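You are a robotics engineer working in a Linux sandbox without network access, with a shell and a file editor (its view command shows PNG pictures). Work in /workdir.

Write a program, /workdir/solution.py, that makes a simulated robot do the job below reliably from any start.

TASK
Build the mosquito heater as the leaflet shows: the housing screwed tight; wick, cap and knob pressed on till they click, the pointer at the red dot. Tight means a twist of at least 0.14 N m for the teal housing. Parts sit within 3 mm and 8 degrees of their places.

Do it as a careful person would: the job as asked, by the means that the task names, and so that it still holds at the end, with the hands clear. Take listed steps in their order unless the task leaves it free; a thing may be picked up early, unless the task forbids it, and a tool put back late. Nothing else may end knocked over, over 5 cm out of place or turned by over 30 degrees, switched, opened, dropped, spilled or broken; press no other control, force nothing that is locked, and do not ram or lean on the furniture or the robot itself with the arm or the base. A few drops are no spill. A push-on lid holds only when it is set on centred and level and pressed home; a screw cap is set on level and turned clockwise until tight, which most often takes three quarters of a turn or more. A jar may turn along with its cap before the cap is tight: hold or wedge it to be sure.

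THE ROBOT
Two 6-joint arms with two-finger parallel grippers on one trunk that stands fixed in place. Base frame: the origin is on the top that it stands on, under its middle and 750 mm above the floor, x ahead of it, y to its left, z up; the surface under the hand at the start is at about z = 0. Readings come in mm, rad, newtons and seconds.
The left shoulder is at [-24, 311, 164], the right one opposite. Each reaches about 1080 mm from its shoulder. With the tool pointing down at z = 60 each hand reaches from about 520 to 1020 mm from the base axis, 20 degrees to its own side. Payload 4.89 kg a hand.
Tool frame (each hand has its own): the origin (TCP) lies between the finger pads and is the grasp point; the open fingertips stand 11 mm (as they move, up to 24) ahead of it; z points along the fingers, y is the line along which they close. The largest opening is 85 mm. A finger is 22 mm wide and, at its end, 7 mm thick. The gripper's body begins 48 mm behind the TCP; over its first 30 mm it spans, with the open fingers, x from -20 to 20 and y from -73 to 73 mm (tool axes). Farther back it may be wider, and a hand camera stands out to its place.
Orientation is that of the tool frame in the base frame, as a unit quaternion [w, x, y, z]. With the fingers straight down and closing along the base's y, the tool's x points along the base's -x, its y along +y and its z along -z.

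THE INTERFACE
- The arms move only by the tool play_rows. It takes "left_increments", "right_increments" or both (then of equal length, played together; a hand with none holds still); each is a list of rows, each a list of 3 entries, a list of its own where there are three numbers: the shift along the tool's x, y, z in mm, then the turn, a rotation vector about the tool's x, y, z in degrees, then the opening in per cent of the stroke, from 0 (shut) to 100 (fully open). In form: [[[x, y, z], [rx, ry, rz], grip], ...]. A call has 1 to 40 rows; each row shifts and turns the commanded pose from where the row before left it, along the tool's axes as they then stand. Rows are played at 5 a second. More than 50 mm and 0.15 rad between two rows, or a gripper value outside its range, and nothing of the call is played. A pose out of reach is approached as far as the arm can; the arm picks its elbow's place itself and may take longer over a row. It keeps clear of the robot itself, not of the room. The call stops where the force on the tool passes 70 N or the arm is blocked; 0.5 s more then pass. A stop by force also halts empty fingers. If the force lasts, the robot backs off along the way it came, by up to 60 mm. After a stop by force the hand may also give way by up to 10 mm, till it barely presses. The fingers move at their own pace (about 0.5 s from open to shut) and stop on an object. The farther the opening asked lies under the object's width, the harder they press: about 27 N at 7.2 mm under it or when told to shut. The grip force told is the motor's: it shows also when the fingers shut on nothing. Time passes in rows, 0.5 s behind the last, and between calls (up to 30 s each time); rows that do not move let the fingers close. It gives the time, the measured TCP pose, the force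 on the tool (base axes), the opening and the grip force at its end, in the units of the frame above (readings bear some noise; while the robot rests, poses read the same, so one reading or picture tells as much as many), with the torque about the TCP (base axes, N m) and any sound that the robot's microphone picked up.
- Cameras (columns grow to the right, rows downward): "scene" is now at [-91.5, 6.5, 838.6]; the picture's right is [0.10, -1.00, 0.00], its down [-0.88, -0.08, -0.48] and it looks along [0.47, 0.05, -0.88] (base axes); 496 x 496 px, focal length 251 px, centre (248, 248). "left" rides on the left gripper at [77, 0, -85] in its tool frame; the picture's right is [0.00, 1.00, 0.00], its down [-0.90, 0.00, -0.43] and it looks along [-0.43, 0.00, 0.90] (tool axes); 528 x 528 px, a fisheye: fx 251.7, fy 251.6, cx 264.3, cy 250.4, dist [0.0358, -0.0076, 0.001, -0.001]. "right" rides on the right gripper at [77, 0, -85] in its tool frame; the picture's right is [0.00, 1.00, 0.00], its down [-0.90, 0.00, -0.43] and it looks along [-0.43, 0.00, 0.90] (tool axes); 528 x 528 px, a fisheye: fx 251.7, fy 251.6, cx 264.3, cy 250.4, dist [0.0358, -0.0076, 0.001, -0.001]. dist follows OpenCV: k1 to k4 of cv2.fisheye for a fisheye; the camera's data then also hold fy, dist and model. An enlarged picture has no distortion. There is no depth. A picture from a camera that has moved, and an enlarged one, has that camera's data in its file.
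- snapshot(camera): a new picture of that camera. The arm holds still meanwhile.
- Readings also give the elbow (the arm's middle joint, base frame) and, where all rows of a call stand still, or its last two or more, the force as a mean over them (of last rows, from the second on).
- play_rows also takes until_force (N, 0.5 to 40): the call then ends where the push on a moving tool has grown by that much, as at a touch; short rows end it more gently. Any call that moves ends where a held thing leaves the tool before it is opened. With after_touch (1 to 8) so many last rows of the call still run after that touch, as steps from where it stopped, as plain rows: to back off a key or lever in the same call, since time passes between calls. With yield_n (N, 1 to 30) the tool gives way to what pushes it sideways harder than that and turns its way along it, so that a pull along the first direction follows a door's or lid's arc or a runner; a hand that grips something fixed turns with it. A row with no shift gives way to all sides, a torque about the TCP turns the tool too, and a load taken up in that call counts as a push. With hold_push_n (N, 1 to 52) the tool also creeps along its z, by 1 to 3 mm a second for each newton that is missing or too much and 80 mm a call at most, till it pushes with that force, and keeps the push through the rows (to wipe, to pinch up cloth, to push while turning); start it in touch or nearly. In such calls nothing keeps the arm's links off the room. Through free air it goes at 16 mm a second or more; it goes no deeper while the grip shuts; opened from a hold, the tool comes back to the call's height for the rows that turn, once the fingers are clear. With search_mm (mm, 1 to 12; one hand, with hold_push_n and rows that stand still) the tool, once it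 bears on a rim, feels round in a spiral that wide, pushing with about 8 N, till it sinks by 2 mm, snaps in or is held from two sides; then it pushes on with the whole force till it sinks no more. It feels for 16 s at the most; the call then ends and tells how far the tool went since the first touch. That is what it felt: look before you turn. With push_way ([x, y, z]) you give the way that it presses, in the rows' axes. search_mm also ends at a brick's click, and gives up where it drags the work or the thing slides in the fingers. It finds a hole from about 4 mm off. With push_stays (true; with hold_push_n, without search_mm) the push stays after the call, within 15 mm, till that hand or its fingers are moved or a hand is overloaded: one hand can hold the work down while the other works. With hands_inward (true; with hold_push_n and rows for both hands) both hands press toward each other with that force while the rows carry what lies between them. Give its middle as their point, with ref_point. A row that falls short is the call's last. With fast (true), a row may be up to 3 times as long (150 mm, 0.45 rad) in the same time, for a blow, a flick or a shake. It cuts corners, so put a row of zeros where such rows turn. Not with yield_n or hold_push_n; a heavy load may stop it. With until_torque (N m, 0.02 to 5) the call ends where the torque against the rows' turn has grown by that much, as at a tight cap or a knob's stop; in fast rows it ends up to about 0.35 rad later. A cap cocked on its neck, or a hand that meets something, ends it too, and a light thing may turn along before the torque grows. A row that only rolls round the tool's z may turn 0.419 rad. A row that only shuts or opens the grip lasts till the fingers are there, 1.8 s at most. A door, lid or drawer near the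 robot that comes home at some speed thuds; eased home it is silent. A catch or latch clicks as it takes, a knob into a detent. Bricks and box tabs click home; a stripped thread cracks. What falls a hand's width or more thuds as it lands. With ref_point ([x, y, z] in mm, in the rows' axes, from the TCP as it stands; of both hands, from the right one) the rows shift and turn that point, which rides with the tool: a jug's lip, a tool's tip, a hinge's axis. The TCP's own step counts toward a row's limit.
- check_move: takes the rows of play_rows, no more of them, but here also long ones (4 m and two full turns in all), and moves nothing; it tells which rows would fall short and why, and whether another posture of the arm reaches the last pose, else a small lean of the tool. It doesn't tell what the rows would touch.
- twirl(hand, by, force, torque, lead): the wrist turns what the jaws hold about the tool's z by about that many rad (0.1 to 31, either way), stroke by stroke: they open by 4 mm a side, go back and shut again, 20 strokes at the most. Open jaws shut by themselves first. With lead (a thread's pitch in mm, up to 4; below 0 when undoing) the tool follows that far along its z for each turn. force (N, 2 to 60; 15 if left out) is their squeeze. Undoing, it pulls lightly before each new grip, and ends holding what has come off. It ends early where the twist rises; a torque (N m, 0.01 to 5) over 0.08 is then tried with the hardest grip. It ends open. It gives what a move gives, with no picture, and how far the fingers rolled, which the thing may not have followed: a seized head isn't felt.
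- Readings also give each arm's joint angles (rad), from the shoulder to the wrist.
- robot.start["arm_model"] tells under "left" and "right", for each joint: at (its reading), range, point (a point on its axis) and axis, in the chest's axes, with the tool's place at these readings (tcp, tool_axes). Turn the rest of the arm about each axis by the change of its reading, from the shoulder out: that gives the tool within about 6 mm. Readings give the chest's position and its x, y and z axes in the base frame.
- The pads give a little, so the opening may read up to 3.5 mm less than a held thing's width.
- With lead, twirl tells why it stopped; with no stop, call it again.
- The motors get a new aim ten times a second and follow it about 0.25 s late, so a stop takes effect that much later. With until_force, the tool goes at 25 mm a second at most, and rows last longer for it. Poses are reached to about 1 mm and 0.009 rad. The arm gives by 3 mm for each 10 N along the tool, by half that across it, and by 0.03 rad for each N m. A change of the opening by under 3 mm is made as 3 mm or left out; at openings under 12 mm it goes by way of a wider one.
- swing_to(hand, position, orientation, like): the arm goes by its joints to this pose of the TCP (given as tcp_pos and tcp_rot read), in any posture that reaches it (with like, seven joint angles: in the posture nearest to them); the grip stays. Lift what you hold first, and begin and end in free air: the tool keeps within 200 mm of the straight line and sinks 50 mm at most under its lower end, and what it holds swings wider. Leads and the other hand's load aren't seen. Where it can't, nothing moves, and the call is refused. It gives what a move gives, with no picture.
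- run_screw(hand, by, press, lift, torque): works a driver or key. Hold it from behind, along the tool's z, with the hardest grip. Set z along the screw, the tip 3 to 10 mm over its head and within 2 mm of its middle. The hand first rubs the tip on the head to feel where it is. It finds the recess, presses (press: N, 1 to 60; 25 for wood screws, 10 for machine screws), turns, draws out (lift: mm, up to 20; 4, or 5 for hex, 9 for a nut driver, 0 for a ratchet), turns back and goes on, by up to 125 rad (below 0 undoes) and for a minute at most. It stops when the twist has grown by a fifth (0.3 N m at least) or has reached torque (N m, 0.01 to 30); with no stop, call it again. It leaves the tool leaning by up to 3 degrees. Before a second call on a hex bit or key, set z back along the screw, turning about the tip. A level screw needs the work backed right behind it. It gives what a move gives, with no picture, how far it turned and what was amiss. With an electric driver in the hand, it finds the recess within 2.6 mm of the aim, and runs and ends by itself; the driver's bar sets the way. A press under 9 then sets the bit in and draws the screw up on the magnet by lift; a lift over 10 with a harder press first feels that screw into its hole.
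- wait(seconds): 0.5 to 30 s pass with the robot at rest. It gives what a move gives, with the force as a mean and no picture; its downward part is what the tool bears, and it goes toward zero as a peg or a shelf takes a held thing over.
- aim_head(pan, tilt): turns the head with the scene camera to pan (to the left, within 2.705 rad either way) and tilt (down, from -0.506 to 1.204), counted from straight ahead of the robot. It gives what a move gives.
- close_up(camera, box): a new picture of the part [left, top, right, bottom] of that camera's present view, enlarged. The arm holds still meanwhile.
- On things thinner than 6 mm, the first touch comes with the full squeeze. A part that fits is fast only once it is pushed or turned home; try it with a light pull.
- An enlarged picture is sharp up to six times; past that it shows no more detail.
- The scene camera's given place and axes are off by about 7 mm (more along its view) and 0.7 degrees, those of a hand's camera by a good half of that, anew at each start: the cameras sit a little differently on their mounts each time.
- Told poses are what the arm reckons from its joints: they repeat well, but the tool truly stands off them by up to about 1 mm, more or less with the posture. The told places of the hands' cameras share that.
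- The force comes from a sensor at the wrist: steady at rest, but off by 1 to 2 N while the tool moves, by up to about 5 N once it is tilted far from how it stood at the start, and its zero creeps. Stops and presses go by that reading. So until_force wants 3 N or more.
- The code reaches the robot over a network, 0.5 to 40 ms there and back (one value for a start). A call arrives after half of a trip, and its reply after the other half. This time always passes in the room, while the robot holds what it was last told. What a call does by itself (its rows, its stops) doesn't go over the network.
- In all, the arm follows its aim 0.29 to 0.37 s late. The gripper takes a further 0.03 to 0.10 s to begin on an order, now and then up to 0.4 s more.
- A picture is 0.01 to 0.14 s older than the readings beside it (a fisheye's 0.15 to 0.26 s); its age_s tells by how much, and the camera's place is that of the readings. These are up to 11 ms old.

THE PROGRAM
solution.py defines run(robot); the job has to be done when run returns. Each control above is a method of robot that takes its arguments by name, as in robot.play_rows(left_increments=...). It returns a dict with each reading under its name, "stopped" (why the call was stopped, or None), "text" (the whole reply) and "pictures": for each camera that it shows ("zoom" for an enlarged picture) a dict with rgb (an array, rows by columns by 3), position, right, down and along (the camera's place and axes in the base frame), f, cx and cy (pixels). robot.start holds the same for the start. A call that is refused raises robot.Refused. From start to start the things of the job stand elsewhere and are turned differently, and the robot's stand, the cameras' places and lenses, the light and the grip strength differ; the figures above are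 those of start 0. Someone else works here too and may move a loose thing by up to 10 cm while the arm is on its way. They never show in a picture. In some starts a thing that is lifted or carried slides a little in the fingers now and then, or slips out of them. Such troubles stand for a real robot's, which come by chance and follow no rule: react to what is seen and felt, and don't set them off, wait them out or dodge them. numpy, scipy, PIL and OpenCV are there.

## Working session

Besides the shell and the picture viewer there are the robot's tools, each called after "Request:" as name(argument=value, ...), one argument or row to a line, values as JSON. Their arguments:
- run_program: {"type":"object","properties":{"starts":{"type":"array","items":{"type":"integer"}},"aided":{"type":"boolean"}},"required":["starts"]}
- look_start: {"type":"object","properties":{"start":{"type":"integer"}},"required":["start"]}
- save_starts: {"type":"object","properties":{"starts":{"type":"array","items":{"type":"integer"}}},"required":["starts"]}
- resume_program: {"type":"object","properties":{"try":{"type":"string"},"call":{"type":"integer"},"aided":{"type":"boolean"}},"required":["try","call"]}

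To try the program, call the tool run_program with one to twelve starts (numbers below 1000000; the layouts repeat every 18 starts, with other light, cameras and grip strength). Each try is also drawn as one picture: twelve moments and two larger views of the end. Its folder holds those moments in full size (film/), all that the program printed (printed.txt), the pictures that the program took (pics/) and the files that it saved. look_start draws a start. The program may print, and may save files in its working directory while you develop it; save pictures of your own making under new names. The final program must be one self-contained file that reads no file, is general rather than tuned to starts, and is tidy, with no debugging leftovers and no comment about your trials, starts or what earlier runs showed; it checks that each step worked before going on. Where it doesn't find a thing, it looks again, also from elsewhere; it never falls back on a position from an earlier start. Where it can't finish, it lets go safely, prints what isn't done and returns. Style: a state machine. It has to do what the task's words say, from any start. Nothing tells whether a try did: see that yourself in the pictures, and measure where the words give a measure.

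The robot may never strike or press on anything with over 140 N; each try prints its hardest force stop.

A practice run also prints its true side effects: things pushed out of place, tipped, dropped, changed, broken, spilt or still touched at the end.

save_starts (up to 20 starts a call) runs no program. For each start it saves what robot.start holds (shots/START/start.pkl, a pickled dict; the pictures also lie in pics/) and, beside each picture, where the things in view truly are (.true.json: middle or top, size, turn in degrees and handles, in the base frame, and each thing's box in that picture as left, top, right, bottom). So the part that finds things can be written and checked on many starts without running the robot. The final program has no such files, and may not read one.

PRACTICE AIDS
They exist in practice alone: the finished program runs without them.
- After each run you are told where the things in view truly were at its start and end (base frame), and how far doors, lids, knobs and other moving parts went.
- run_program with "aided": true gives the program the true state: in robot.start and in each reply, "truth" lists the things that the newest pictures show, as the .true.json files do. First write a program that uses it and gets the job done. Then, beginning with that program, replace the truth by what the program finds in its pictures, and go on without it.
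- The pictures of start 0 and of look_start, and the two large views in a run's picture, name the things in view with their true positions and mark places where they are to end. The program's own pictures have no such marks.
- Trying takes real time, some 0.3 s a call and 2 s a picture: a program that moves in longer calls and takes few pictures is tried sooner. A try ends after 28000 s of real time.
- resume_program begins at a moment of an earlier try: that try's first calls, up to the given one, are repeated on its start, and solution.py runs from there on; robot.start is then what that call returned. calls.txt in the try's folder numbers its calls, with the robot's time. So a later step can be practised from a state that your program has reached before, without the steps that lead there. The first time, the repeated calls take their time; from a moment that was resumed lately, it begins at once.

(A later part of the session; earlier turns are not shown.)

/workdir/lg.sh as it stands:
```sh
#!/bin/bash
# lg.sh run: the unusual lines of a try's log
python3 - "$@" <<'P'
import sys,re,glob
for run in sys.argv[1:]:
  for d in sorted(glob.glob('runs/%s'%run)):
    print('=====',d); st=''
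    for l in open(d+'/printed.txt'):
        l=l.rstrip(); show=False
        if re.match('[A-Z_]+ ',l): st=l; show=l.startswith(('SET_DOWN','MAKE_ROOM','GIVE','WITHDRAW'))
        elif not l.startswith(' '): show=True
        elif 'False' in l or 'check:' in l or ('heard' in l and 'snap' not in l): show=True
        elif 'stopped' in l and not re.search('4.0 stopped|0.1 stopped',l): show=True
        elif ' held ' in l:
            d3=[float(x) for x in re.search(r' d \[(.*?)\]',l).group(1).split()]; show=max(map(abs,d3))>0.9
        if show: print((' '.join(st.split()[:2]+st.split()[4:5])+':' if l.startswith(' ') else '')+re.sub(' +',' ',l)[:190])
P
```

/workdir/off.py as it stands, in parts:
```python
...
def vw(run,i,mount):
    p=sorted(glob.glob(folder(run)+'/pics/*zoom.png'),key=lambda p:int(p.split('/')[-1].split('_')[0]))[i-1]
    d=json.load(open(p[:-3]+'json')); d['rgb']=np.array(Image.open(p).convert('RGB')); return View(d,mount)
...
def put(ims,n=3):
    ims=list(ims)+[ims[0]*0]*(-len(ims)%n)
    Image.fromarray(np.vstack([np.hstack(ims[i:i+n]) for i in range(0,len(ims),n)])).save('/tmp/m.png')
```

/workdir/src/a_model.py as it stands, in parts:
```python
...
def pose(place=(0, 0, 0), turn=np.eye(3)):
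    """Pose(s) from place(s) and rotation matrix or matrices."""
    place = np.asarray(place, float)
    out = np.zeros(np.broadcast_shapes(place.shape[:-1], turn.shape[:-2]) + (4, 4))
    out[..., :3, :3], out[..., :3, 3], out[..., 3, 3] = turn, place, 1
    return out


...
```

Request:
run_program(
  starts=[8,9,11,12,14,17,23,38],
)

```text
start 8: the program ran to its end; ended at 488 s after 279 calls; force stops 0; side effects: none; picture: runs/019_start8/film.png
truly, at the start (base frame, mm): heater foot middle [130.0, -32.0, 19.0], turned -89.0 degrees; yellow refill middle [73.0, 243.0, 33.0], turned -90.0 degrees; clay heating ring middle [10.0, -184.0, 13.0], turned -90.0 degrees; heat shield middle [10.0, -259.0, 14.0], turned -90.0 degrees; teal housing middle [148.0, 227.0, 42.0], turned -90.0 degrees; vented cap middle [85.0, -194.0, 20.0], turned -90.0 degrees; timer knob middle [85.0, -269.0, 13.0], turned -20.0 degrees; heater leaflet middle [310.0, -10.0, 133.0], turned -90.0 degrees; laundry tray middle [560.0, -10.0, 20.0], turned -90.0 degrees; yellow long-sleeved t-shirt middle [565.0, -156.0, 24.0], its own corners (two of the hem, then the upper outer ends) [[627.0, -116.0, 9.0], [631.0, -156.0, 6.0], [601.0, -235.0, 8.0], [488.0, -148.0, 6.0]], the middle of its top edge [589.0, -238.0, 6.0], 18% lying open; folded teal t-shirt middle [305.0, -598.0, 31.0], turned -89.0 degrees; folded teal t-shirt middle [314.0, -593.0, 10.0], turned -91.0 degrees; red t-shirt middle [552.0, 140.0, 23.0], its own corners (two of the hem, then the upper outer ends) [[636.0, 108.0, 7.0], [553.0, 95.0, 26.0], [521.0, 188.0, 6.0], [629.0, 24.0, 6.0]], the middle of its top edge [461.0, 146.0, 8.0], 25% lying open
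truly, at the end (base frame, mm): heater foot middle [128.0, -32.0, 19.0], turned -92.0 degrees; teal housing middle [129.0, 2.0, 62.0], turned -94.0 degrees; vented cap middle [129.0, 2.0, 110.0], turned -60.0 degrees; timer knob middle [126.0, -72.0, 32.0], turned -92.0 degrees; heater leaflet middle [310.0, -10.0, 133.0], turned -90.0 degrees; heater parts tray middle [50.0, -224.0, 6.0], turned -90.0 degrees; refill tray middle [112.0, 207.0, 27.0], turned -90.0 degrees
 s 0.64/0.98 at [  0.3   -0.78 146.91]
  v69 foot True [127.6    2.67   0.  ] lean 0.0 hd -91.9/0.0 s 0.46/0.94
  v70 held [-0.41 -0.24 24.89] d [ 0.06 -0.01  0.  ] tilt 0.4 s 0.66/0.99 at [ -0.36   0.97 125.21]
  #240 l [129.6, 2.0, 120.8] F [-0.1, 0.2, 1.1] Tz 0.01 w 57.6 38.6 4.0 stopped in row 7 (left hand): touch
  lowered True [-0.08  0.08 95.91] hd -148.6
PRESS cap left call 240 t 429 cpu 81
  #241 l [129.7, 1.7, 120.3] F [-1.2, 2.6, 11.3] Tz 0.01 w 57.6 38.7 12
  #242 l [129.7, 2.0, 119.4] F [-1.6, 3.3, 17.0] Tz -0.06 w 57.2 38.5 18 heard: snap
INSPECT cap left call 242 t 432 cpu 81
  v71 loose cap [127.74   2.59  95.  ] lean 0.0 hd 178.1/0.0 s 0.77/0.99
FIND knob left call 246 t 437 cpu 82
  v72 find_tray [  49.67 -223.55    0.  ] lean 0.0 hd 0.1/0.0 s 0.69/1.00
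  stock knob [  84. -269.] 0.68
  v73 loose knob [  84.49 -268.66    5.  ] lean 0.0 hd -109.8/0.0 s 0.75/0.98
  v73 loose knob [  83.24 -269.93   15.41] lean 180.0 hd 180.0/0.0 s 0.67/1.00
APPROACH knob left call 251 t 441 cpu 84
  hover True [  84.49 -268.66   31.8   120.      0.  ] 286 79
  v74 loose knob [  84.6  -268.69    5.  ] lean 0.0 hd -112.0/0.0 s 0.65/0.88
GRASP knob left call 255 t 451 cpu 85
CARRY knob left call 259 t 458 cpu 85
  v75 held [-0.38 -0.03 25.9 ] d [-0.54 -0.03  0.  ] tilt -1.6 s 0.63/0.95 at [ 33.59 198.67  25.7 ]
  hover True [124.98 -71.58  53.4   47.56  -1.61] 155 1
  v76 foot True [127.89   2.56   0.  ] lean 0.0 hd -91.8/0.0 s 0.57/0.85
INSERT knob left call 263 t 464 cpu 87
  v77 held [ 0.06 -0.02 25.29] d [ 0.44  0.01 -0.61] tilt -1.6 s 0.69/0.99 at [  1.09  -0.37 155.92]
  v78 dial [125.66 -71.34  24.  ] [127.95   2.62   0.  ] lean 0.0 hd -91.8/0.0 s 0.85/1.00
  v79 dial [125.14 -71.54  24.  ] [127.42   2.43   0.  ] lean 0.0 hd -91.8/0.0 s 0.78/1.00
  v80 held [ 0.25  0.06 25.29] d [ 0.19  0.07 -0.  ] tilt -0.8 s 0.70/1.00 at [-0.39 -0.91 67.53]
  #271 l [126.3, -72.1, 51.3] F [0.3, 0.2, 1.1] Tz 0.01 w 28.0 38.9 4.0 stopped in row 10 (left hand): touch
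  v81 held [ 0.29  0.12 25.29] d [ 0.04  0.07 -0.  ] tilt -0.6 s 0.63/0.91 at [-0.3  -0.25 26.02]
  lowered True [-0.3  -0.25 26.02] hd -0.4
PRESS knob left call 272 t 477 cpu 89
  #273 l [126.3, -72.5, 50.9] F [0.9, -0.6, 10.5] Tz 0.01 w 28.0 38.6 12
  #274 l [126.0, -72.2, 49.9] F [-2.8, 2.1, 16.3] Tz 0.05 w 27.6 38.7 18 heard: snap
INSPECT knob left call 274 t 481 cpu 89
  v82 loose knob [125.48 -71.15  25.16] lean 0.0 hd 177.2/0.0 s 0.74/0.95
WITHDRAW knob left call 278 t 485 cpu 90
The heater is built.

start 9: the program ran to its end; ended at 529 s after 300 calls; force stops 0; side effects: none; picture: runs/019_start9/film.png
truly, at the start (base frame, mm): heater foot middle [126.0, -18.0, 19.0], turned -100.0 degrees; yellow refill middle [33.0, 243.0, 33.0], turned -103.0 degrees; clay heating ring middle [35.0, -156.0, 13.0], turned -88.0 degrees; heat shield middle [11.0, -216.0, 14.0], turned -12.0 degrees; teal housing middle [102.0, 212.0, 42.0], turned -103.0 degrees; vented cap middle [110.0, -164.0, 20.0], turned -88.0 degrees; timer knob middle [113.0, -239.0, 13.0], turned -18.0 degrees; laundry tray middle [560.0, -10.0, 20.0], turned -90.0 degrees; yellow long-sleeved t-shirt middle [565.0, -156.0, 24.0], its own corners (two of the hem, then the upper outer ends) [[627.0, -116.0, 9.0], [631.0, -156.0, 6.0], [601.0, -235.0, 8.0], [488.0, -148.0, 6.0]], the middle of its top edge [589.0, -238.0, 6.0], 18% lying open; red t-shirt middle [552.0, 140.0, 23.0], its own corners (two of the hem, then the upper outer ends) [[636.0, 108.0, 7.0], [553.0, 95.0, 26.0], [521.0, 188.0, 6.0], [629.0, 24.0, 6.0]], the middle of its top edge [461.0, 146.0, 8.0], 25% lying open; heater leaflet middle [310.0, -10.0, 133.0], turned -90.0 degrees; folded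 teal t-shirt middle [305.0, -598.0, 31.0], turned -89.0 degrees; folded teal t-shirt middle [314.0, -593.0, 10.0], turned -91.0 degrees; heater parts tray middle [76.0, -195.0, 6.0], turned -88.0 degrees
truly, at the end (base frame, mm): heater foot middle [123.0, -16.0, 19.0], turned -106.0 degrees; teal housing middle [132.0, 17.0, 62.0], turned -108.0 degrees; vented cap middle [132.0, 17.0, 110.0], turned -58.0 degrees; timer knob middle [112.0, -54.0, 32.0], turned -107.0 degrees; heater leaflet middle [310.0, -10.0, 133.0], turned -90.0 degrees; heater parts tray middle [76.0, -195.0, 6.0], turned -88.0 degrees; refill tray middle [64.0, 200.0, 27.0], turned -103.0 degrees
5/0.0 s 0.73/0.95
GRASP knob left call 258 t 467 cpu 95
CARRY knob left call 262 t 474 cpu 95
  v79 held [-0.09  0.18 26.95] d [0.49 0.18 0.01] tilt 0.5 s 0.62/0.88 at [-53.07 175.07  27.25]
  hover True [111.29 -56.97  54.45 271.1    0.48] 101 1
  v80 foot True [131.28  14.46   0.  ] lean 0.0 hd -105.7/0.0 s 0.47/0.81
INSERT knob left call 267 t 485 cpu 97
  v81 held [ 0.14  0.16 26.95] d [ 0.23 -0.02 -0.  ] tilt 1.3 s 0.60/0.83 at [  0.19  -0.14 154.75]
  v82 dial [111.28 -56.87  24.  ] [131.32  14.37   0.  ] lean 0.0 hd -105.7/0.0 s 0.79/1.00
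  v83 dial [111.16 -56.78  24.  ] [131.21  14.46   0.  ] lean 0.0 hd -105.7/0.0 s 0.72/0.98
  v84 held [ 0.09  0.19 26.95] d [-0.05  0.03  0.  ] tilt 1.1 s 0.59/0.82 at [-0.3   0.36 67.86]
  #275 l [112.1, -57.1, 62.4] F [0.1, -1.4, 0.5] Tz 0.02 w 27.4 37.4 4.0 stopped in row 4 (left hand): touch
  #276 l [112.0, -57.2, 58.9] F [-0.5, -3.1, 1.6] Tz 0.01 w 27.4 38.0 8.0
  v85 held [ 0.15  0.16 26.95] d [ 0.07 -0.03 -0.  ] tilt 1.4 s 0.60/0.90 at [-0.42  1.03 31.95]
  lowered False [-0.42  1.03 31.95] hd 0.4
  v86 held [ 0.18  0.2  26.95] d [ 0.03  0.04 -0.  ] tilt 1.7 s 0.57/0.82 at [ 0.05 -0.14 35.35]
  #281 l [111.9, -56.7, 55.4] F [-0.3, -0.6, 0.7] Tz 0.01 w 27.4 37.4 4.0 stopped in row 8 (left hand): touch
  #282 l [111.9, -56.7, 55.4] F [-0.4, -0.1, 1.4] Tz 0.01 w 27.4 37.6 4.0 stopped in row 3 (left hand): touch
  #283 l [111.9, -56.8, 55.0] F [-1.1, 1.7, 7.9] Tz 0.01 w 27.4 37.7 8.0
  v87 held [ 0.15  0.18 26.95] d [-0.03 -0.02  0.  ] tilt 1.6 s 0.65/0.92 at [ 0.13  0.25 28.46]
  lowered False [ 0.13  0.25 28.46] hd -0.3
  v88 held [ 0.18  0.2  26.95] d [ 0.03  0.01 -0.  ] tilt 2.0 s 0.57/0.79 at [-0.28  0.16 35.66]
  #289 l [111.7, -57.2, 61.4] F [-0.3, -0.4, 0.0] Tz -0.02 w 27.4 38.0 4.0 stopped in row 3 (left hand): touch
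  #290 l [111.7, -57.2, 61.1] F [0.2, -0.5, -0.4] Tz -0.02 w 27.4 37.9 4.0 stopped in row 3 (left hand): touch
  #291 l [111.8, -56.9, 54.8] F [-1.7, 3.7, 11.5] Tz 0.0 w 27.4 38.0 8.0
  v89 held [-0.24  0.11 27.43] d [-0.42 -0.09  0.48] tilt 2.0 s 0.67/0.97 at [ 0.02 -0.11 27.7 ]
  lowered True [ 0.02 -0.11 27.7 ] hd 0.4
PRESS knob left call 293 t 519 cpu 102
  #294 l [111.8, -57.0, 54.7] F [-2.0, 4.1, 11.6] Tz 0.0 w 27.4 38.0 12
  #295 l [111.7, -56.9, 54.0] F [-1.8, 8.8, 18.1] Tz 0.04 w 27.4 38.5 18 heard: snap
INSPECT knob left call 295 t 522 cpu 102
  v90 loose knob [111.26 -55.31  24.99] lean 0.0 hd 164.0/0.0 s 0.73/0.97
WITHDRAW knob left call 299 t 527 cpu 102
The heater is built.

start 11: the program ran to its end; ended at 509 s after 284 calls; force stops 0; side effects: none; picture: runs/019_start11/film.png
truly, at the start (base frame, mm): heater foot middle [117.0, -13.0, 19.0], turned -87.0 degrees; yellow refill middle [50.0, 242.0, 33.0], turned -100.0 degrees; clay heating ring middle [5.0, -151.0, 13.0], turned -89.0 degrees; heat shield middle [6.0, -226.0, 14.0], turned -89.0 degrees; teal housing middle [121.0, 214.0, 42.0], turned -100.0 degrees; vented cap middle [80.0, -160.0, 20.0], turned -89.0 degrees; timer knob middle [81.0, -235.0, 13.0], turned -19.0 degrees; folded teal t-shirt middle [305.0, -598.0, 31.0], turned -89.0 degrees; laundry tray middle [560.0, -10.0, 20.0], turned -90.0 degrees; red t-shirt middle [552.0, 140.0, 23.0], its own corners (two of the hem, then the upper outer ends) [[636.0, 108.0, 7.0], [553.0, 95.0, 26.0], [521.0, 188.0, 6.0], [629.0, 24.0, 6.0]], the middle of its top edge [461.0, 146.0, 8.0], 25% lying open; folded teal t-shirt middle [314.0, -593.0, 10.0], turned -91.0 degrees; yellow long-sleeved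 t-shirt middle [565.0, -156.0, 24.0], its own corners (two of the hem, then the upper outer ends) [[627.0, -116.0, 9.0], [631.0, -156.0, 6.0], [601.0, -235.0, 8.0], [488.0, -148.0, 6.0]], the middle of its top edge [589.0, -238.0, 6.0], 18% lying open; heater leaflet middle [310.0, -10.0, 133.0], turned -90.0 degrees
truly, at the end (base frame, mm): heater foot middle [138.0, -13.0, 19.0], turned -90.0 degrees; teal housing middle [138.0, 21.0, 62.0], turned -102.0 degrees; vented cap middle [138.0, 21.0, 110.0], turned -59.0 degrees; timer knob middle [138.0, -53.0, 32.0], turned -90.0 degrees; heater leaflet middle [310.0, -10.0, 133.0], turned -90.0 degrees; heater parts tray middle [45.0, -191.0, 6.0], turned -89.0 degrees; refill tray middle [83.0, 200.0, 27.0], turned -100.0 degrees
all 239 t 439 cpu 75
  v69 held [-0.65  0.13 26.  ] d [-0.01 -0.01  0.  ] tilt -0.1 s 0.69/1.00 at [ -0.39  -0.2  146.6 ]
  v70 foot True [138.03  20.46   0.  ] lean 0.0 hd -90.3/0.0 s 0.46/0.98
  v71 held [-0.64  0.13 26.  ] d [0.01 0.   0.  ] tilt -0.1 s 0.68/1.00 at [  0.19  -0.39 125.3 ]
  #246 l [139.5, 20.5, 122.9] F [0.7, -0.2, 1.1] Tz 0.01 w 57.1 38.1 4.0 stopped in row 7 (left hand): touch
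  lowered True [ 0.04  0.01 96.9 ] hd -149.7
PRESS cap left call 246 t 450 cpu 78
  #247 l [139.4, 20.8, 121.3] F [-0.9, 2.6, 9.9] Tz 0.01 w 57.1 37.5 12 heard: snap
INSPECT cap left call 247 t 452 cpu 78
  v72 loose cap [137.73  20.61  95.04] lean 0.0 hd 179.7/0.0 s 0.74/1.00
FIND knob left call 251 t 457 cpu 78
  v73 find_tray [  44.79 -191.3     0.  ] lean 0.0 hd 0.9/0.0 s 0.69/1.00
  stock knob [  80. -236.] 0.70
  v74 loose knob [  80.45 -235.81    5.  ] lean 0.0 hd -108.8/0.0 s 0.75/0.98
  v74 loose knob [  78.78 -236.7    14.  ] lean 180.0 hd 180.0/0.0 s 0.70/1.00
APPROACH knob left call 256 t 462 cpu 80
  hover True [  80.45 -235.81   31.8   120.      0.  ] 242 105
  v75 loose knob [  80.53 -235.68    5.  ] lean 0.0 hd -110.7/0.0 s 0.66/0.97
GRASP knob left call 260 t 472 cpu 81
CARRY knob left call 264 t 479 cpu 81
  v76 held [-0.   -0.05 26.6 ] d [ 0.42 -0.05  0.  ] tilt 0.8 s 0.69/0.97 at [ 56.2 182.1  25.1]
  hover True [137.93 -53.26  54.1   49.87   0.84] 90 1
  v77 foot True [137.83  20.84   0.  ] lean 0.0 hd -90.3/0.0 s 0.62/0.88
INSERT knob left call 268 t 484 cpu 83
  v78 held [ 0.01 -0.12 26.6 ] d [ 0.02 -0.07 -0.  ] tilt 1.2 s 0.67/1.00 at [ -0.84   0.5  154.1 ]
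  v79 dial [137.46 -53.31  24.  ] [137.85  20.69   0.  ] lean 0.0 hd -90.3/0.0 s 0.86/1.00
  v80 dial [137.59 -53.21  24.  ] [137.98  20.79   0.  ] lean 0.0 hd -90.3/0.0 s 0.83/1.00
  v81 held [ 0.02 -0.09 26.6 ] d [ 0.    0.03 -0.  ] tilt 1.3 s 0.68/1.00 at [-0.61  0.07 68.1 ]
  #276 l [138.7, -53.2, 52.4] F [0.4, 0.3, 1.7] Tz 0.0 w 27.9 37.7 4.0 stopped in row 10 (left hand): touch
  v82 held [ 0.02 -0.24 26.6 ] d [ 0.01 -0.14 -0.  ] tilt 1.2 s 0.60/0.96 at [ 0.3  -0.02 25.8 ]
  lowered True [ 0.3  -0.02 25.8 ] hd 0.6
PRESS knob left call 277 t 499 cpu 86
  #278 l [138.7, -53.3, 52.0] F [-0.7, 3.4, 11.7] Tz 0.01 w 27.9 37.9 12
  #279 l [138.6, -53.1, 50.9] F [-1.6, 5.2, 14.9] Tz 0.03 w 27.9 37.5 18 heard: snap
INSPECT knob left call 279 t 502 cpu 86
  v83 loose knob [138.07 -52.46  25.79] lean 0.0 hd 179.9/0.0 s 0.70/0.95
WITHDRAW knob left call 283 t 507 cpu 86
The heater is built.

start 12: the program ran to its end; ended at 708 s after 413 calls; force stops 0; side effects: none; picture: runs/019_start12/film.png
truly, at the start (base frame, mm): heater foot middle [121.0, 15.0, 19.0], turned -90.0 degrees; yellow refill middle [28.0, 221.0, 33.0], turned -89.0 degrees; heat shield middle [54.0, -223.0, 14.0], turned -95.0 degrees; teal housing middle [103.0, 206.0, 42.0], turned -89.0 degrees; vented cap middle [135.0, -165.0, 20.0], turned -95.0 degrees; timer knob middle [128.0, -239.0, 13.0], turned -25.0 degrees; laundry tray middle [560.0, -10.0, 20.0], turned -90.0 degrees; red t-shirt middle [552.0, 140.0, 23.0], its own corners (two of the hem, then the upper outer ends) [[636.0, 108.0, 7.0], [553.0, 95.0, 26.0], [521.0, 187.0, 6.0], [629.0, 24.0, 6.0]], the middle of its top edge [461.0, 146.0, 8.0], 25% lying open; yellow long-sleeved t-shirt middle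 [565.0, -156.0, 24.0], its own corners (two of the hem, then the upper outer ends) [[627.0, -116.0, 9.0], [631.0, -157.0, 6.0], [601.0, -235.0, 8.0], [488.0, -148.0, 6.0]], the middle of its top edge [589.0, -239.0, 6.0], 18% lying open; heater leaflet middle [310.0, -10.0, 133.0], turned -90.0 degrees; folded teal t-shirt middle [305.0, -598.0, 31.0], turned -89.0 degrees; folded teal t-shirt middle [313.0, -593.0, 10.0], turned -91.0 degrees
truly, at the end (base frame, mm): heater foot middle [112.0, 21.0, 19.0], turned -95.0 degrees; teal housing middle [116.0, 54.0, 62.0], turned -95.0 degrees; vented cap middle [116.0, 54.0, 110.0], turned -125.0 degrees; timer knob middle [72.0, -215.0, 13.0], turned -57.0 degrees; heater parts tray middle [97.0, -192.0, 6.0], turned -95.0 degrees; heater leaflet middle [310.0, -10.0, 133.0], turned -90.0 degrees
s
RECOVER knob left call 372 t 636 cpu 104
SET_DOWN knob left call 372 t 636 cpu 104
  hover True [  73.6  -214.14   35.63    0.      7.29] 105 252
  #375 l [72.8, -214.4, 32.6] F [0.0, -0.7, 1.2] Tz 0.06 w 27.9 35.2 4.0 stopped in row 17 (left hand): touch
RECOVER knob left call 377 t 649 cpu 105
FIND knob left call 379 t 652 cpu 105
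  v112 find_tray [  97.91 -191.37    0.  ] lean 0.0 hd -4.6/0.0 s 0.75/1.00
  stock knob [  72. -214.] 0.67
  v113 loose knob [  71.75 -214.07    5.  ] lean 0.0 hd -139.0/0.0 s 0.70/0.98
  v113 loose knob [  70.11 -214.45   14.87] lean 180.0 hd 180.0/0.0 s 0.66/0.98
APPROACH knob left call 384 t 656 cpu 107
  hover True [  73.53 -214.07   32.58    0.      8.  ] 357 107
  v114 loose knob [  72.11 -214.      5.  ] lean 0.0 hd -139.3/0.0 s 0.69/0.98
GRASP knob left call 388 t 664 cpu 108
CARRY knob left call 392 t 671 cpu 108
  v115 held [ 1.88  0.04 27.9 ] d [-0.4   0.04  0.04] tilt 7.2 s 0.63/0.95 at [ 19.96 197.84  24.72]
  hover True [110.95 -19.99  55.41 -45.57   7.19] 177 1
  v116 foot True [116.19  54.52   0.  ] lean 0.0 hd -95.3/0.0 s 0.60/0.87
INSERT knob left call 396 t 676 cpu 110
  v117 held [ 1.94 -0.21 27.9 ] d [ 0.06 -0.25  0.  ] tilt 7.2 s 0.66/0.92 at [  0.65  -0.53 154.29]
  v118 dial [109.31 -19.11  24.  ] [116.2   54.57   0.  ] lean 0.0 hd -95.3/0.0 s 0.80/0.98
  v119 dial [109.66 -18.94  24.  ] [116.55  54.74   0.  ] lean 0.0 hd -95.3/0.0 s 0.73/0.96
  v120 held [ 1.96 -0.2  27.89] d [ 0.02  0.01 -0.01] tilt 7.4 s 0.61/0.95 at [ 0.77  0.4  67.88]
  #404 l [109.3, -20.2, 60.3] F [0.4, -0.1, 0.4] Tz 0.03 w 27.6 34.6 4.0 stopped in row 6 (left hand): touch
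  #405 l [109.4, -20.1, 53.2] F [-0.3, 0.0, 1.0] Tz 0.04 w 27.6 35.1 4.0 stopped in row 8 (left hand): touch
  v121 held [ 1.96 -0.2  27.89] d [0. 0. 0.] tilt 7.4 s 0.26/0.66 at [ 0.54 -0.21 25.29]
knob, insert: it can't be made out between the fingers
RECOVER knob left call 406 t 692 cpu 112
CARRY knob left call 406 t 692 cpu 112
  v122 held [ 1.96 -0.2  27.89] d [0. 0. 0.] tilt 7.4 s 0.25/0.66 at [ 0.54 -0.21 25.29]
knob, carry: it can't be made out between the fingers
RECOVER knob left call 407 t 692 cpu 113
SET_DOWN knob left call 407 t 692 cpu 113
  hover True [  73.1  -214.11   35.96    0.      7.35] 99 253
  #410 l [72.3, -215.0, 32.8] F [0.2, -0.2, 1.0] Tz 0.05 w 27.2 34.5 4.0 stopped in row 17 (left hand): touch
RECOVER knob left call 412 t 706 cpu 114
GIVE_UP knob left call 412 t 706 cpu 114
WITHDRAW knob left call 412 t 706 cpu 114
Not done: knob.

start 14: the program ran to its end; ended at 490 s after 279 calls; force stops 0; side effects: none; picture: runs/019_start14/film.png
truly, at the start (base frame, mm): heater foot middle [139.0, 17.0, 19.0], turned -94.0 degrees; yellow refill middle [57.0, 263.0, 33.0], turned -93.0 degrees; clay heating ring middle [0.0, -170.0, 13.0], turned -92.0 degrees; heat shield middle [-3.0, -245.0, 14.0], turned -92.0 degrees; teal housing middle [131.0, 244.0, 42.0], turned -93.0 degrees; vented cap middle [75.0, -184.0, 20.0], turned -92.0 degrees; timer knob middle [72.0, -259.0, 13.0], turned -22.0 degrees; red t-shirt middle [552.0, 140.0, 23.0], its own corners (two of the hem, then the upper outer ends) [[636.0, 108.0, 7.0], [553.0, 95.0, 26.0], [521.0, 188.0, 6.0], [629.0, 24.0, 6.0]], the middle of its top edge [461.0, 146.0, 8.0], 25% lying open; laundry tray middle [560.0, -10.0, 20.0], turned -90.0 degrees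; yellow long-sleeved t-shirt middle [565.0, -156.0, 24.0], its own corners (two of the hem, then the upper outer ends) [[627.0, -116.0, 9.0], [631.0, -156.0, 6.0], [601.0, -235.0, 8.0], [488.0, -148.0, 6.0]], the middle of its top edge [589.0, -238.0, 6.0], 18% lying open; heater leaflet middle [309.0, -10.0, 133.0], turned -90.0 degrees; folded teal t-shirt middle [305.0, -598.0, 31.0], turned -89.0 degrees; folded teal t-shirt middle [314.0, -593.0, 10.0], turned -91.0 degrees
truly, at the end (base frame, mm): heater foot middle [138.0, 16.0, 19.0], turned -95.0 degrees; teal housing middle [142.0, 50.0, 62.0], turned -94.0 degrees; vented cap middle [142.0, 50.0, 110.0], turned -123.0 degrees; timer knob middle [135.0, -24.0, 32.0], turned -94.0 degrees; heater leaflet middle [309.0, -10.0, 133.0], turned -90.0 degrees; heater parts tray middle [39.0, -212.0, 6.0], turned -92.0 degrees; refill tray middle [95.0, 226.0, 27.0], turned -93.0 degrees
 ] lean 0.0 hd 175.3/0.0 s 0.75/1.00
FIND knob left call 238 t 429 cpu 85
  v71 find_tray [  39.94 -212.63    0.  ] lean 0.0 hd -2.3/0.0 s 0.70/1.00
  stock knob [  73. -259.] 0.67
  v72 loose knob [  73.54 -258.63    7.27] lean 0.0 hd -112.1/0.0 s 0.75/1.00
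  v72 loose knob [  71.58 -260.18   15.64] lean 180.0 hd 180.0/0.0 s 0.64/1.00
APPROACH knob left call 243 t 434 cpu 87
  hover True [  73.54 -258.63   34.07  120.      0.  ] 197 94
  v73 loose knob [  72.2  -257.93    7.27] lean 0.0 hd -113.2/0.0 s 0.68/0.98
GRASP knob left call 247 t 444 cpu 89
CARRY knob left call 251 t 451 cpu 89
  v74 held [ 0.88 -0.28 26.82] d [ 0.64 -0.28 -0.01] tilt 1.7 s 0.63/1.00 at [ 45.24 239.03  27.28]
  hover True [136.47 -22.94  54.34  49.92   1.71] 96 1
  v75 foot True [142.66  50.89   0.  ] lean 0.0 hd -94.8/0.0 s 0.64/0.93
INSERT knob left call 255 t 457 cpu 91
  v76 held [ 0.82 -0.29 26.83] d [-0.07 -0.01  0.01] tilt 0.7 s 0.69/0.95 at [  0.25   0.08 155.05]
  v77 dial [136.65 -22.84  24.  ] [142.83  50.9    0.  ] lean 0.0 hd -94.8/0.0 s 0.84/1.00
  v78 dial [136.33 -22.71  24.  ] [142.51  51.03   0.  ] lean 0.0 hd -94.8/0.0 s 0.78/1.00
  v79 held [ 0.81 -0.34 26.83] d [-0.01 -0.05  0.  ] tilt 0.7 s 0.68/0.95 at [-0.48 -0.73 68.86]
  #263 l [135.5, -23.2, 61.5] F [-0.5, 0.6, -0.1] Tz 0.02 w 27.6 35.6 4.0 stopped in row 4 (left hand): touch
  #264 l [135.6, -23.0, 61.3] F [-0.3, 0.2, 0.1] Tz 0.03 w 27.6 35.6 4.0 stopped in row 3 (left hand): touch
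  #265 l [135.8, -22.8, 55.0] F [0.2, 0.6, -0.1] Tz 0.0 w 27.6 35.8 8.0
  v80 held [ 1.   -0.28 26.83] d [ 0.18  0.06 -0.01] tilt 1.3 s 0.70/0.99 at [-0.5  -0.65 28.17]
  lowered False [-0.5  -0.65 28.17] hd 0.2
  v81 held [ 0.97 -0.29 26.83] d [-0.02 -0.01  0.  ] tilt 1.2 s 0.62/0.99 at [-0.52 -0.14 35.76]
  #270 l [135.3, -22.8, 61.1] F [-0.1, 0.1, -0.9] Tz -0.01 w 27.6 35.9 4.0 stopped in row 4 (left hand): touch
  #271 l [135.6, -23.4, 54.6] F [-0.1, 0.4, 0.5] Tz 0.01 w 27.6 35.2 4.0 stopped in row 8 (left hand): touch
  v82 held [ 0.99 -0.3  26.82] d [ 0.02 -0.01 -0.  ] tilt 1.3 s 0.70/0.97 at [-0.11  0.2  27.76]
  lowered True [-0.11  0.2  27.76] hd -0.2
PRESS knob left call 272 t 480 cpu 94
  #273 l [135.5, -23.5, 54.3] F [0.7, 3.1, 11.2] Tz 0.01 w 27.6 35.4 12
  #274 l [135.4, -23.1, 53.2] F [-1.8, 5.4, 17.0] Tz 0.01 w 27.6 35.9 18 heard: snap
INSPECT knob left call 274 t 484 cpu 94
  v83 loose knob [135.81 -23.83  24.93] lean 0.0 hd 174.3/0.0 s 0.74/0.98
WITHDRAW knob left call 278 t 488 cpu 95
The heater is built.

start 17: the program ran to its end; ended at 615 s after 381 calls; force stops 0; side effects: none; picture: runs/019_start17/film.png
truly, at the start (base frame, mm): heater foot middle [120.0, -37.0, 19.0], turned -89.0 degrees; yellow refill middle [37.0, 207.0, 33.0], turned -91.0 degrees; heat shield middle [39.0, -243.0, 14.0], turned -92.0 degrees; wick middle [35.0, 132.0, 48.0], turned -91.0 degrees; teal housing middle [111.0, 191.0, 42.0], turned -91.0 degrees; vented cap middle [116.0, -180.0, 20.0], turned -92.0 degrees; timer knob middle [113.0, -255.0, 13.0], turned -22.0 degrees; folded teal t-shirt middle [305.0, -598.0, 31.0], turned -89.0 degrees; folded teal t-shirt middle [314.0, -593.0, 10.0], turned -91.0 degrees; heater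 leaflet middle [310.0, -10.0, 133.0], turned -90.0 degrees; laundry tray middle [560.0, -10.0, 20.0], turned -90.0 degrees; yellow long-sleeved t-shirt middle [565.0, -156.0, 24.0], its own corners (two of the hem, then the upper outer ends) [[627.0, -116.0, 9.0], [631.0, -156.0, 6.0], [601.0, -235.0, 8.0], [488.0, -148.0, 6.0]], the middle of its top edge [589.0, -238.0, 6.0], 18% lying open; red t-shirt middle [552.0, 140.0, 23.0], its own corners (two of the hem, then the upper outer ends) [[636.0, 108.0, 7.0], [553.0, 95.0, 26.0], [521.0, 188.0, 6.0], [629.0, 24.0, 6.0]], the middle of its top edge [461.0, 146.0, 8.0], 25% lying open
truly, at the end (base frame, mm): heater foot middle [169.0, -30.0, 19.0], turned -93.0 degrees; clay heating ring middle [171.0, 4.0, 107.0], turned -47.0 degrees; teal housing middle [170.0, 4.0, 62.0], turned -92.0 degrees; vented cap middle [170.0, 4.0, 110.0], turned -48.0 degrees; timer knob middle [166.0, -70.0, 32.0], turned -93.0 degrees; heater leaflet middle [310.0, -10.0, 133.0], turned -90.0 degrees; heater parts tray middle [80.0, -209.0, 6.0], turned -92.0 degrees; refill tray middle [76.0, 171.0, 27.0], turned -91.0 degrees
55] d [0.05 0.04 0.01] tilt 14.9 s 0.58/0.94 at [-1.35  1.8  37.39]
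knob, insert: it doesn't go in
RECOVER knob left call 340 t 550 cpu 98
CARRY knob left call 340 t 550 cpu 98
  v102 held [ 2.78  0.08 26.55] d [-0.05  0.02 -0.  ] tilt 15.0 s 0.55/0.89 at [-1.34  1.85 37.41]
  hover False [167.22 -67.16  54.58  52.14   1.34] inf 0
SET_DOWN knob left call 341 t 550 cpu 99
  hover True [  58.07 -232.71   34.38    0.     14.98] 170 234
  #344 l [58.7, -232.6, 33.7] F [-0.4, -0.9, 0.0] Tz -0.04 w 27.6 31.7 4.0 stopped in row 16 (left hand): touch
RECOVER knob left call 346 t 564 cpu 100
FIND knob left call 348 t 567 cpu 100
  v103 find_tray [  79.53 -209.13    0.  ] lean 0.0 hd -1.8/0.0 s 0.68/1.00
  stock knob [  51. -233.] 0.68
  v104 loose knob [  51.42 -232.74    5.  ] lean 0.0 hd 125.0/0.0 s 0.76/0.98
  v104 loose knob [  49.75 -233.18   15.55] lean 180.0 hd 180.0/0.0 s 0.63/1.00
APPROACH knob left call 353 t 571 cpu 102
  hover True [  51.42 -232.74   31.8     0.      0.  ] 222 107
  v105 loose knob [  51.14 -232.07    5.  ] lean 0.0 hd 125.1/0.0 s 0.68/0.99
GRASP knob left call 357 t 578 cpu 103
CARRY knob left call 361 t 585 cpu 103
  v106 held [-0.2  -0.19 27.3 ] d [-0.28 -0.19 -0.  ] tilt -1.1 s 0.69/1.00 at [110.13 168.04  24.4 ]
  hover True [166.77 -67.9   54.8   52.7   -1.09] 75 1
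  v107 foot True [169.74   4.51   0.  ] lean 0.0 hd -92.8/0.0 s 0.62/0.90
INSERT knob left call 365 t 590 cpu 105
  v108 held [-0.14 -0.14 27.3 ] d [0.06 0.06 0.  ] tilt -0.9 s 0.71/0.99 at [ -0.8  -2.  154.6]
  v109 dial [166.21 -69.56  24.  ] [169.82   4.35   0.  ] lean 0.0 hd -92.8/0.0 s 0.85/1.00
  v110 dial [165.6  -69.54  24.  ] [169.21   4.38   0.  ] lean 0.0 hd -92.8/0.0 s 0.82/1.00
  v111 held [-0.14 -0.09 27.3 ] d [-0.    0.05  0.  ] tilt -0.8 s 0.70/1.00 at [-0.24 -0.28 68.2 ]
  #373 l [166.3, -70.6, 52.7] F [-1.3, 0.2, 1.1] Tz 0.0 w 27.6 32.0 4.0 stopped in row 11 (left hand): touch
  v112 held [-0.14 -0.09 27.3 ] d [ 0.01 -0.    0.  ] tilt -0.7 s 0.61/0.99 at [ 0.29  0.49 25.4 ]
  lowered True [ 0.29  0.49 25.4 ] hd -0.0
PRESS knob left call 374 t 604 cpu 107
  #375 l [166.4, -70.7, 52.4] F [-1.5, 0.7, 10.7] Tz 0.0 w 27.6 31.8 12
  #376 l [166.5, -70.6, 51.5] F [-3.4, 4.3, 16.0] Tz 0.02 w 27.6 31.6 18 heard: snap
INSPECT knob left call 376 t 608 cpu 107
  #377 l [166.5, -70.6, 51.5] F [-2.1, 1.4, 6.1] Tz 0.01 w 27.6 31.0
  v113 loose knob [165.73 -69.36  25.14] lean 0.0 hd 176.6/0.0 s 0.73/0.95
WITHDRAW knob left call 380 t 613 cpu 107
The heater is built.

start 23: the program ran to its end; ended at 509 s after 292 calls; force stops 0; side effects: none; picture: runs/019_start23/film.png
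truly, at the start (base frame, mm): heater foot middle [113.0, -7.0, 19.0], turned -89.0 degrees; yellow refill middle [28.0, 239.0, 33.0], turned -92.0 degrees; clay heating ring middle [5.0, -199.0, 13.0], turned -83.0 degrees; heat shield middle [14.0, -274.0, 14.0], turned -83.0 degrees; wick middle [26.0, 164.0, 48.0], turned -92.0 degrees; teal housing middle [102.0, 222.0, 42.0], turned -92.0 degrees; vented cap middle [81.0, -200.0, 20.0], turned -83.0 degrees; timer knob middle [89.0, -275.0, 13.0], turned -13.0 degrees; heater leaflet middle [308.0, -4.0, 133.0], turned -90.0 degrees; yellow long-sleeved t-shirt middle [565.0, -156.0, 24.0], its own corners (two of the hem, then the upper outer ends) [[627.0, -116.0, 9.0], [631.0, -156.0, 6.0], [601.0, -235.0, 8.0], [488.0, -148.0, 6.0]], the middle of its top edge [589.0, -238.0, 6.0], 18% lying open; laundry tray middle [560.0, -10.0, 20.0], turned -90.0 degrees; red t-shirt middle [552.0, 140.0, 23.0], its own corners (two of the hem, then the upper outer ends) [[636.0, 108.0, 7.0], [553.0, 95.0, 26.0], [521.0, 188.0, 6.0], [629.0, 24.0, 6.0]], the middle of its top edge [461.0, 146.0, 8.0], 25% lying open; heater parts tray middle [49.0, -234.0, 6.0], turned -83.0 degrees; folded teal t-shirt middle [305.0, -598.0, 31.0], turned -89.0 degrees
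truly, at the end (base frame, mm): heater foot middle [137.0, -7.0, 19.0], turned -92.0 degrees; yellow refill middle [138.0, 28.0, 52.0], turned -64.0 degrees; clay heating ring middle [138.0, 27.0, 107.0], turned -38.0 degrees; heat shield middle [138.0, 27.0, 108.0], turned 128.0 degrees; teal housing middle [138.0, 27.0, 62.0], turned -94.0 degrees; vented cap middle [138.0, 27.0, 110.0], turned -128.0 degrees; timer knob middle [135.0, -47.0, 32.0], turned -90.0 degrees; heater leaflet middle [308.0, -4.0, 133.0], turned -90.0 degrees; heater parts tray middle [49.0, -234.0, 6.0], turned -83.0 degrees; refill tray middle [67.0, 202.0, 27.0], turned -92.0 degrees
0.65/0.95 at [ -0.44  -0.07 125.15]
  #252 l [137.7, 27.3, 121.2] F [-0.1, -0.5, 1.3] Tz 0.0 w 57.6 26.4 4.0 stopped in row 8 (left hand): touch
  lowered True [ 0.15  0.09 96.45] hd 136.7
PRESS cap left call 252 t 448 cpu 75
  #253 l [137.7, 27.1, 119.4] F [-2.2, 3.1, 11.5] Tz 0.0 w 57.6 26.8 12 heard: snap
INSPECT cap left call 253 t 449 cpu 75
  v72 loose cap [136.93  28.46  94.91] lean 0.0 hd 178.5/0.0 s 0.72/0.98
FIND knob left call 257 t 454 cpu 76
  v73 find_tray [  48.91 -232.89    0.  ] lean 0.0 hd 6.5/0.0 s 0.65/1.00
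  stock knob [  89. -274.] 0.66
  v74 loose knob [  88.82 -273.79    5.  ] lean 0.0 hd -103.3/0.0 s 0.70/0.99
  v74 loose knob [  87.83 -275.15   15.41] lean 180.0 hd 180.0/0.0 s 0.63/1.00
APPROACH knob left call 262 t 459 cpu 77
  hover True [  88.82 -273.79   31.8   120.      0.  ] 258 71
  v75 loose knob [  88.76 -274.5     5.  ] lean 0.0 hd -104.8/0.0 s 0.67/0.94
GRASP knob left call 266 t 468 cpu 78
CARRY knob left call 270 t 476 cpu 78
  v76 held [ 0.58 -0.06 26.7 ] d [ 0.36 -0.06 -0.  ] tilt 0.7 s 0.69/0.99 at [ 40.59 229.53  25.01]
  hover True [134.99 -45.73  54.2   42.64   0.73] 89 1
  v77 foot True [137.15  28.65   0.  ] lean 0.0 hd -91.5/0.0 s 0.56/0.80
INSERT knob left call 274 t 481 cpu 80
  v78 held [ 0.41  0.05 26.71] d [-0.17  0.11  0.01] tilt -0.7 s 0.71/1.00 at [  0.17   0.55 154.99]
  v79 dial [135.26 -45.42  24.  ] [137.21  28.55   0.  ] lean 0.0 hd -91.5/0.0 s 0.83/1.00
  v80 dial [134.84 -45.45  24.  ] [136.79  28.53   0.  ] lean 0.0 hd -91.5/0.0 s 0.73/0.98
  v81 held [ 0.39  0.05 26.71] d [-0.02  0.    0.  ] tilt -0.8 s 0.73/1.00 at [-0.61  0.16 68.9 ]
  #282 l [134.7, -47.4, 58.4] F [0.4, -0.6, -0.5] Tz 0.0 w 27.9 26.8 4.0 stopped in row 6 (left hand): touch
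  #283 l [134.9, -47.9, 52.4] F [-0.1, -0.1, 0.9] Tz 0.01 w 27.9 27.0 4.0 stopped in row 8 (left hand): touch
  v82 held [ 0.39 -0.   26.71] d [ 0.01 -0.06 -0.  ] tilt -0.7 s 0.71/0.99 at [-0.08  0.68 25.7 ]
  lowered True [-0.08  0.68 25.7 ] hd 0.1
PRESS knob left call 284 t 496 cpu 83
  #285 l [135.0, -47.9, 52.1] F [-1.7, 2.1, 11.4] Tz 0.0 w 27.9 27.3 12
  #286 l [134.9, -48.0, 51.3] F [-1.8, 0.8, 16.7] Tz 0.0 w 27.9 26.9 18
  #287 l [134.8, -47.7, 48.4] F [-2.4, 5.1, 22.3] Tz -0.02 w 27.9 26.8 24 heard: snap
INSPECT knob left call 287 t 502 cpu 83
  #288 l [134.8, -47.6, 48.4] F [-0.5, 0.6, 6.3] Tz -0.02 w 27.9 26.5
  v83 loose knob [134.98 -45.48  25.08] lean 0.0 hd 178.8/0.0 s 0.73/0.98
WITHDRAW knob left call 291 t 507 cpu 83
The heater is built.

start 38: the program ran to its end; ended at 595 s after 339 calls; force stops 0; side effects: none; picture: runs/019_start38/film.png
truly, at the start (base frame, mm): heater foot middle [137.0, 17.0, 19.0], turned -96.0 degrees; yellow refill middle [34.0, 227.0, 33.0], turned -92.0 degrees; clay heating ring middle [42.0, -99.0, 10.0], turned 178.0 degrees; heat shield middle [42.0, -251.0, 14.0], turned -90.0 degrees; teal housing middle [109.0, 210.0, 42.0], turned -92.0 degrees; vented cap middle [117.0, -185.0, 20.0], turned -90.0 degrees; timer knob middle [117.0, -260.0, 13.0], turned -20.0 degrees; red t-shirt middle [552.0, 140.0, 23.0], its own corners (two of the hem, then the upper outer ends) [[636.0, 108.0, 7.0], [553.0, 95.0, 26.0], [521.0, 187.0, 6.0], [629.0, 24.0, 6.0]], the middle of its top edge [461.0, 146.0, 8.0], 25% lying open; laundry tray middle [560.0, -10.0, 20.0], turned -90.0 degrees; yellow long-sleeved t-shirt middle [565.0, -156.0, 24.0], its own corners (two of the hem, then the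 upper outer ends) [[627.0, -116.0, 9.0], [631.0, -156.0, 6.0], [601.0, -235.0, 8.0], [489.0, -148.0, 6.0]], the middle of its top edge [589.0, -238.0, 6.0], 18% lying open; heater leaflet middle [312.0, -2.0, 133.0], turned -94.0 degrees; heater parts tray middle [82.0, -216.0, 6.0], turned -90.0 degrees; folded teal t-shirt middle [305.0, -598.0, 31.0], turned -89.0 degrees
truly, at the end (base frame, mm): heater foot middle [136.0, 18.0, 19.0], turned -97.0 degrees; teal housing middle [140.0, 52.0, 62.0], turned -96.0 degrees; vented cap middle [140.0, 52.0, 110.0], turned -56.0 degrees; timer knob middle [131.0, -21.0, 32.0], turned -100.0 degrees; heater leaflet middle [312.0, -2.0, 133.0], turned -94.0 degrees; heater parts tray middle [82.0, -216.0, 6.0], turned -90.0 degrees; refill tray middle [72.0, 189.0, 27.0], turned -92.0 degrees
] Tz 0.01 w 56.9 24.8 4.0 stopped in row 7 (left hand): touch
  lowered True [-0.15  0.25 96.34] hd -142.9
PRESS cap left call 297 t 534 cpu 99
  #298 l [140.1, 52.0, 120.4] F [-1.9, 1.4, 11.0] Tz 0.01 w 56.9 25.0 12 heard: snap
INSPECT cap left call 298 t 535 cpu 99
  v86 loose cap [138.78  52.26  95.01] lean 0.0 hd 172.7/0.0 s 0.76/0.99
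FIND knob left call 302 t 540 cpu 99
  v87 find_tray [  80.7  -215.33    0.  ] lean 0.0 hd 0.4/0.0 s 0.69/1.00
  stock knob [ 116. -260.] 0.69
  v88 loose knob [ 115.84 -260.1     5.  ] lean 0.0 hd -109.2/0.0 s 0.73/0.96
  v88 loose knob [ 114.92 -261.62   13.96] lean 180.0 hd 180.0/0.0 s 0.70/1.00
APPROACH knob left call 307 t 544 cpu 101
  hover True [ 115.84 -260.1    31.8   120.      0.  ] 284 95
  v89 loose knob [ 115.7  -260.66    5.  ] lean 0.0 hd -110.9/0.0 s 0.66/0.94
GRASP knob left call 311 t 554 cpu 102
CARRY knob left call 315 t 561 cpu 102
  v90 held [ 0.5   0.15 27.  ] d [0.65 0.15 0.  ] tilt 0.9 s 0.65/1.00 at [-16.72 238.39  24.9 ]
  hover True [129.1  -21.08  54.5   43.52   0.85] 132 1
  v91 foot True [138.43  52.47   0.  ] lean 0.0 hd -97.3/0.0 s 0.63/0.92
INSERT knob left call 319 t 566 cpu 104
  v92 held [ 0.33  0.19 27.01] d [-0.17  0.04  0.01] tilt -0.5 s 0.70/1.00 at [ -0.02   1.21 155.09]
  v93 dial [129.03 -20.91  24.  ] [138.42  52.49   0.  ] lean 0.0 hd -97.3/0.0 s 0.84/0.98
  v94 dial [129.09 -21.2   24.  ] [138.47  52.2    0.  ] lean 0.0 hd -97.3/0.0 s 0.77/1.00
  v95 held [ 0.31  0.19 27.01] d [-0.02 -0.01  0.  ] tilt -0.6 s 0.70/1.00 at [-0.87 -0.04 68.5 ]
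  #327 l [130.3, -22.0, 59.2] F [-0.5, -0.4, 0.5] Tz 0.0 w 28.1 25.9 4.0 stopped in row 5 (left hand): touch
  #328 l [130.2, -22.2, 58.8] F [-0.3, -0.7, -0.1] Tz 0.01 w 28.1 25.6 4.0 stopped in row 3 (left hand): touch
  #329 l [130.4, -22.3, 52.5] F [-1.5, 1.7, 11.3] Tz 0.0 w 28.1 25.9 8.0
  v96 held [ 0.74  0.17 26.44] d [ 0.43 -0.01 -0.57] tilt -0.6 s 0.63/0.97 at [-0.89  0.16 26.28]
  lowered True [-0.89  0.16 26.28] hd -0.2
PRESS knob left call 331 t 583 cpu 107
  #332 l [130.2, -22.2, 52.5] F [-2.4, 2.1, 11.8] Tz 0.01 w 28.1 26.1 12
  #333 l [130.1, -22.3, 50.7] F [-2.8, 2.3, 15.4] Tz 0.02 w 27.6 25.5 18
  #334 l [130.0, -22.0, 47.7] F [-3.0, 4.5, 23.4] Tz 0.01 w 27.6 25.6 24 heard: snap
INSPECT knob left call 334 t 588 cpu 107
  #335 l [130.0, -22.0, 47.7] F [-0.8, -0.5, 5.4] Tz 0.01 w 27.6 25.7
  v97 loose knob [129.35 -21.07  25.25] lean 0.0 hd 169.6/0.0 s 0.71/0.97
WITHDRAW knob left call 338 t 593 cpu 107
The heater is built.
```

```bash
cd /workdir && ./lg.sh '019*' | grep -v "check:\|WITHDRAW\|is built\|^MAKE_ROOM refill right" | cut -c1-150 | awk '!s[substr($0,1,48)]++ || /=====/' | head -70; python3 - <<'E'
from off import *
ims=[]
for run,vs in (('019_start12',(120,121)),('019_start17',(76,77,78,79,80,81))):
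    for i in vs:
        v=vw(run,i,pose()); ims.append(cv2.resize((255*(v.rgb/255)**0.7).astype(np.uint8),(350,350)))
put(ims,4)
E
```

```text
===== runs/019_start11
INSERT shield 212: v62 held [-0.4 0.02 24.46] d [-0.14 0.02 -2.44] tilt 0.2 s 0.62/0.99 at [ 0.02 -0.59 126.04]
===== runs/019_start12
refill, approach: it is not where it was seen
knob, insert: it can't be made out between the fingers
knob, carry: it can't be made out between the fingers
SET_DOWN knob left call 304 t 526 cpu 87
SET_DOWN knob left call 338 t 581 cpu 95
SET_DOWN knob left call 372 t 636 cpu 104
SET_DOWN knob left call 407 t 692 cpu 113
GIVE_UP knob left call 412 t 706 cpu 114
Not done: knob.
===== runs/019_start14
INSERT knob 255: lowered False [-0.5 -0.65 28.17] hd 0.2
===== runs/019_start17
MAKE_ROOM refill 22: v10 foot False [169.02 7.21 0. ] lean 0.0 hd -92.1/0.0 s 0.68/0.83
refill, make_room: the foot is not where it was seen
INSERT knob 262: lowered False [-0.94 -1.2 34.84] hd -0.2
INSERT knob 262: lowered False [-0.65 -0.53 35.17] hd -0.7
INSERT knob 262: lowered False [-0.38 -1.13 28.23] hd -0.5
INSERT knob 262: lowered False [ 0.51 1. 36.23] hd 0.4
INSERT knob 262: lowered False [ 0.22 -0.74 34.64] hd -1.9
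INSERT knob 262: lowered False [-0.3 0.33 30.23] hd -0.1
INSERT knob 262: lowered False [-0.82 -0.99 34.18] hd 0.3
INSERT knob 262: lowered False [ 0.66 -0.03 34.3 ] hd -1.0
INSERT knob 262: lowered False [ 1.77 -0.91 32.65] hd -0.5
INSERT knob 262: lowered False [-1.38 1.79 35.3 ] hd 0.5
knob, insert: it doesn't go in
CARRY knob 340: hover False [167.22 -67.16 54.58 52.14 1.34] inf 0
SET_DOWN knob left call 341 t 550 cpu 99
===== runs/019_start23
CARRY wick 75: v23 held [-1.14 -0.02 82.15] d [-1.23 -0.02 0.84] tilt 0.0 s 0.46/0.95 at [ 110.74 -137.88 67.95]
===== runs/019_start38
CARRY ring 152: hover False [ 42.76 -92.17 26.32 -92.5 7.5 ] inf 0
SET_DOWN ring right call 153 t 270 cpu 33
ring, approach: it is not where it was seen
CARRY ring 193: hover False [ 84.91 226.63 28.16 -29.84 -45. ] inf 0
SET_DOWN ring right call 194 t 334 cpu 47
===== runs/019_start8
===== runs/019_start9
INSERT knob 267: lowered False [-0.42 1.03 31.95] hd 0.4
INSERT knob 267: lowered False [ 0.13 0.25 28.46] hd -0.3
```

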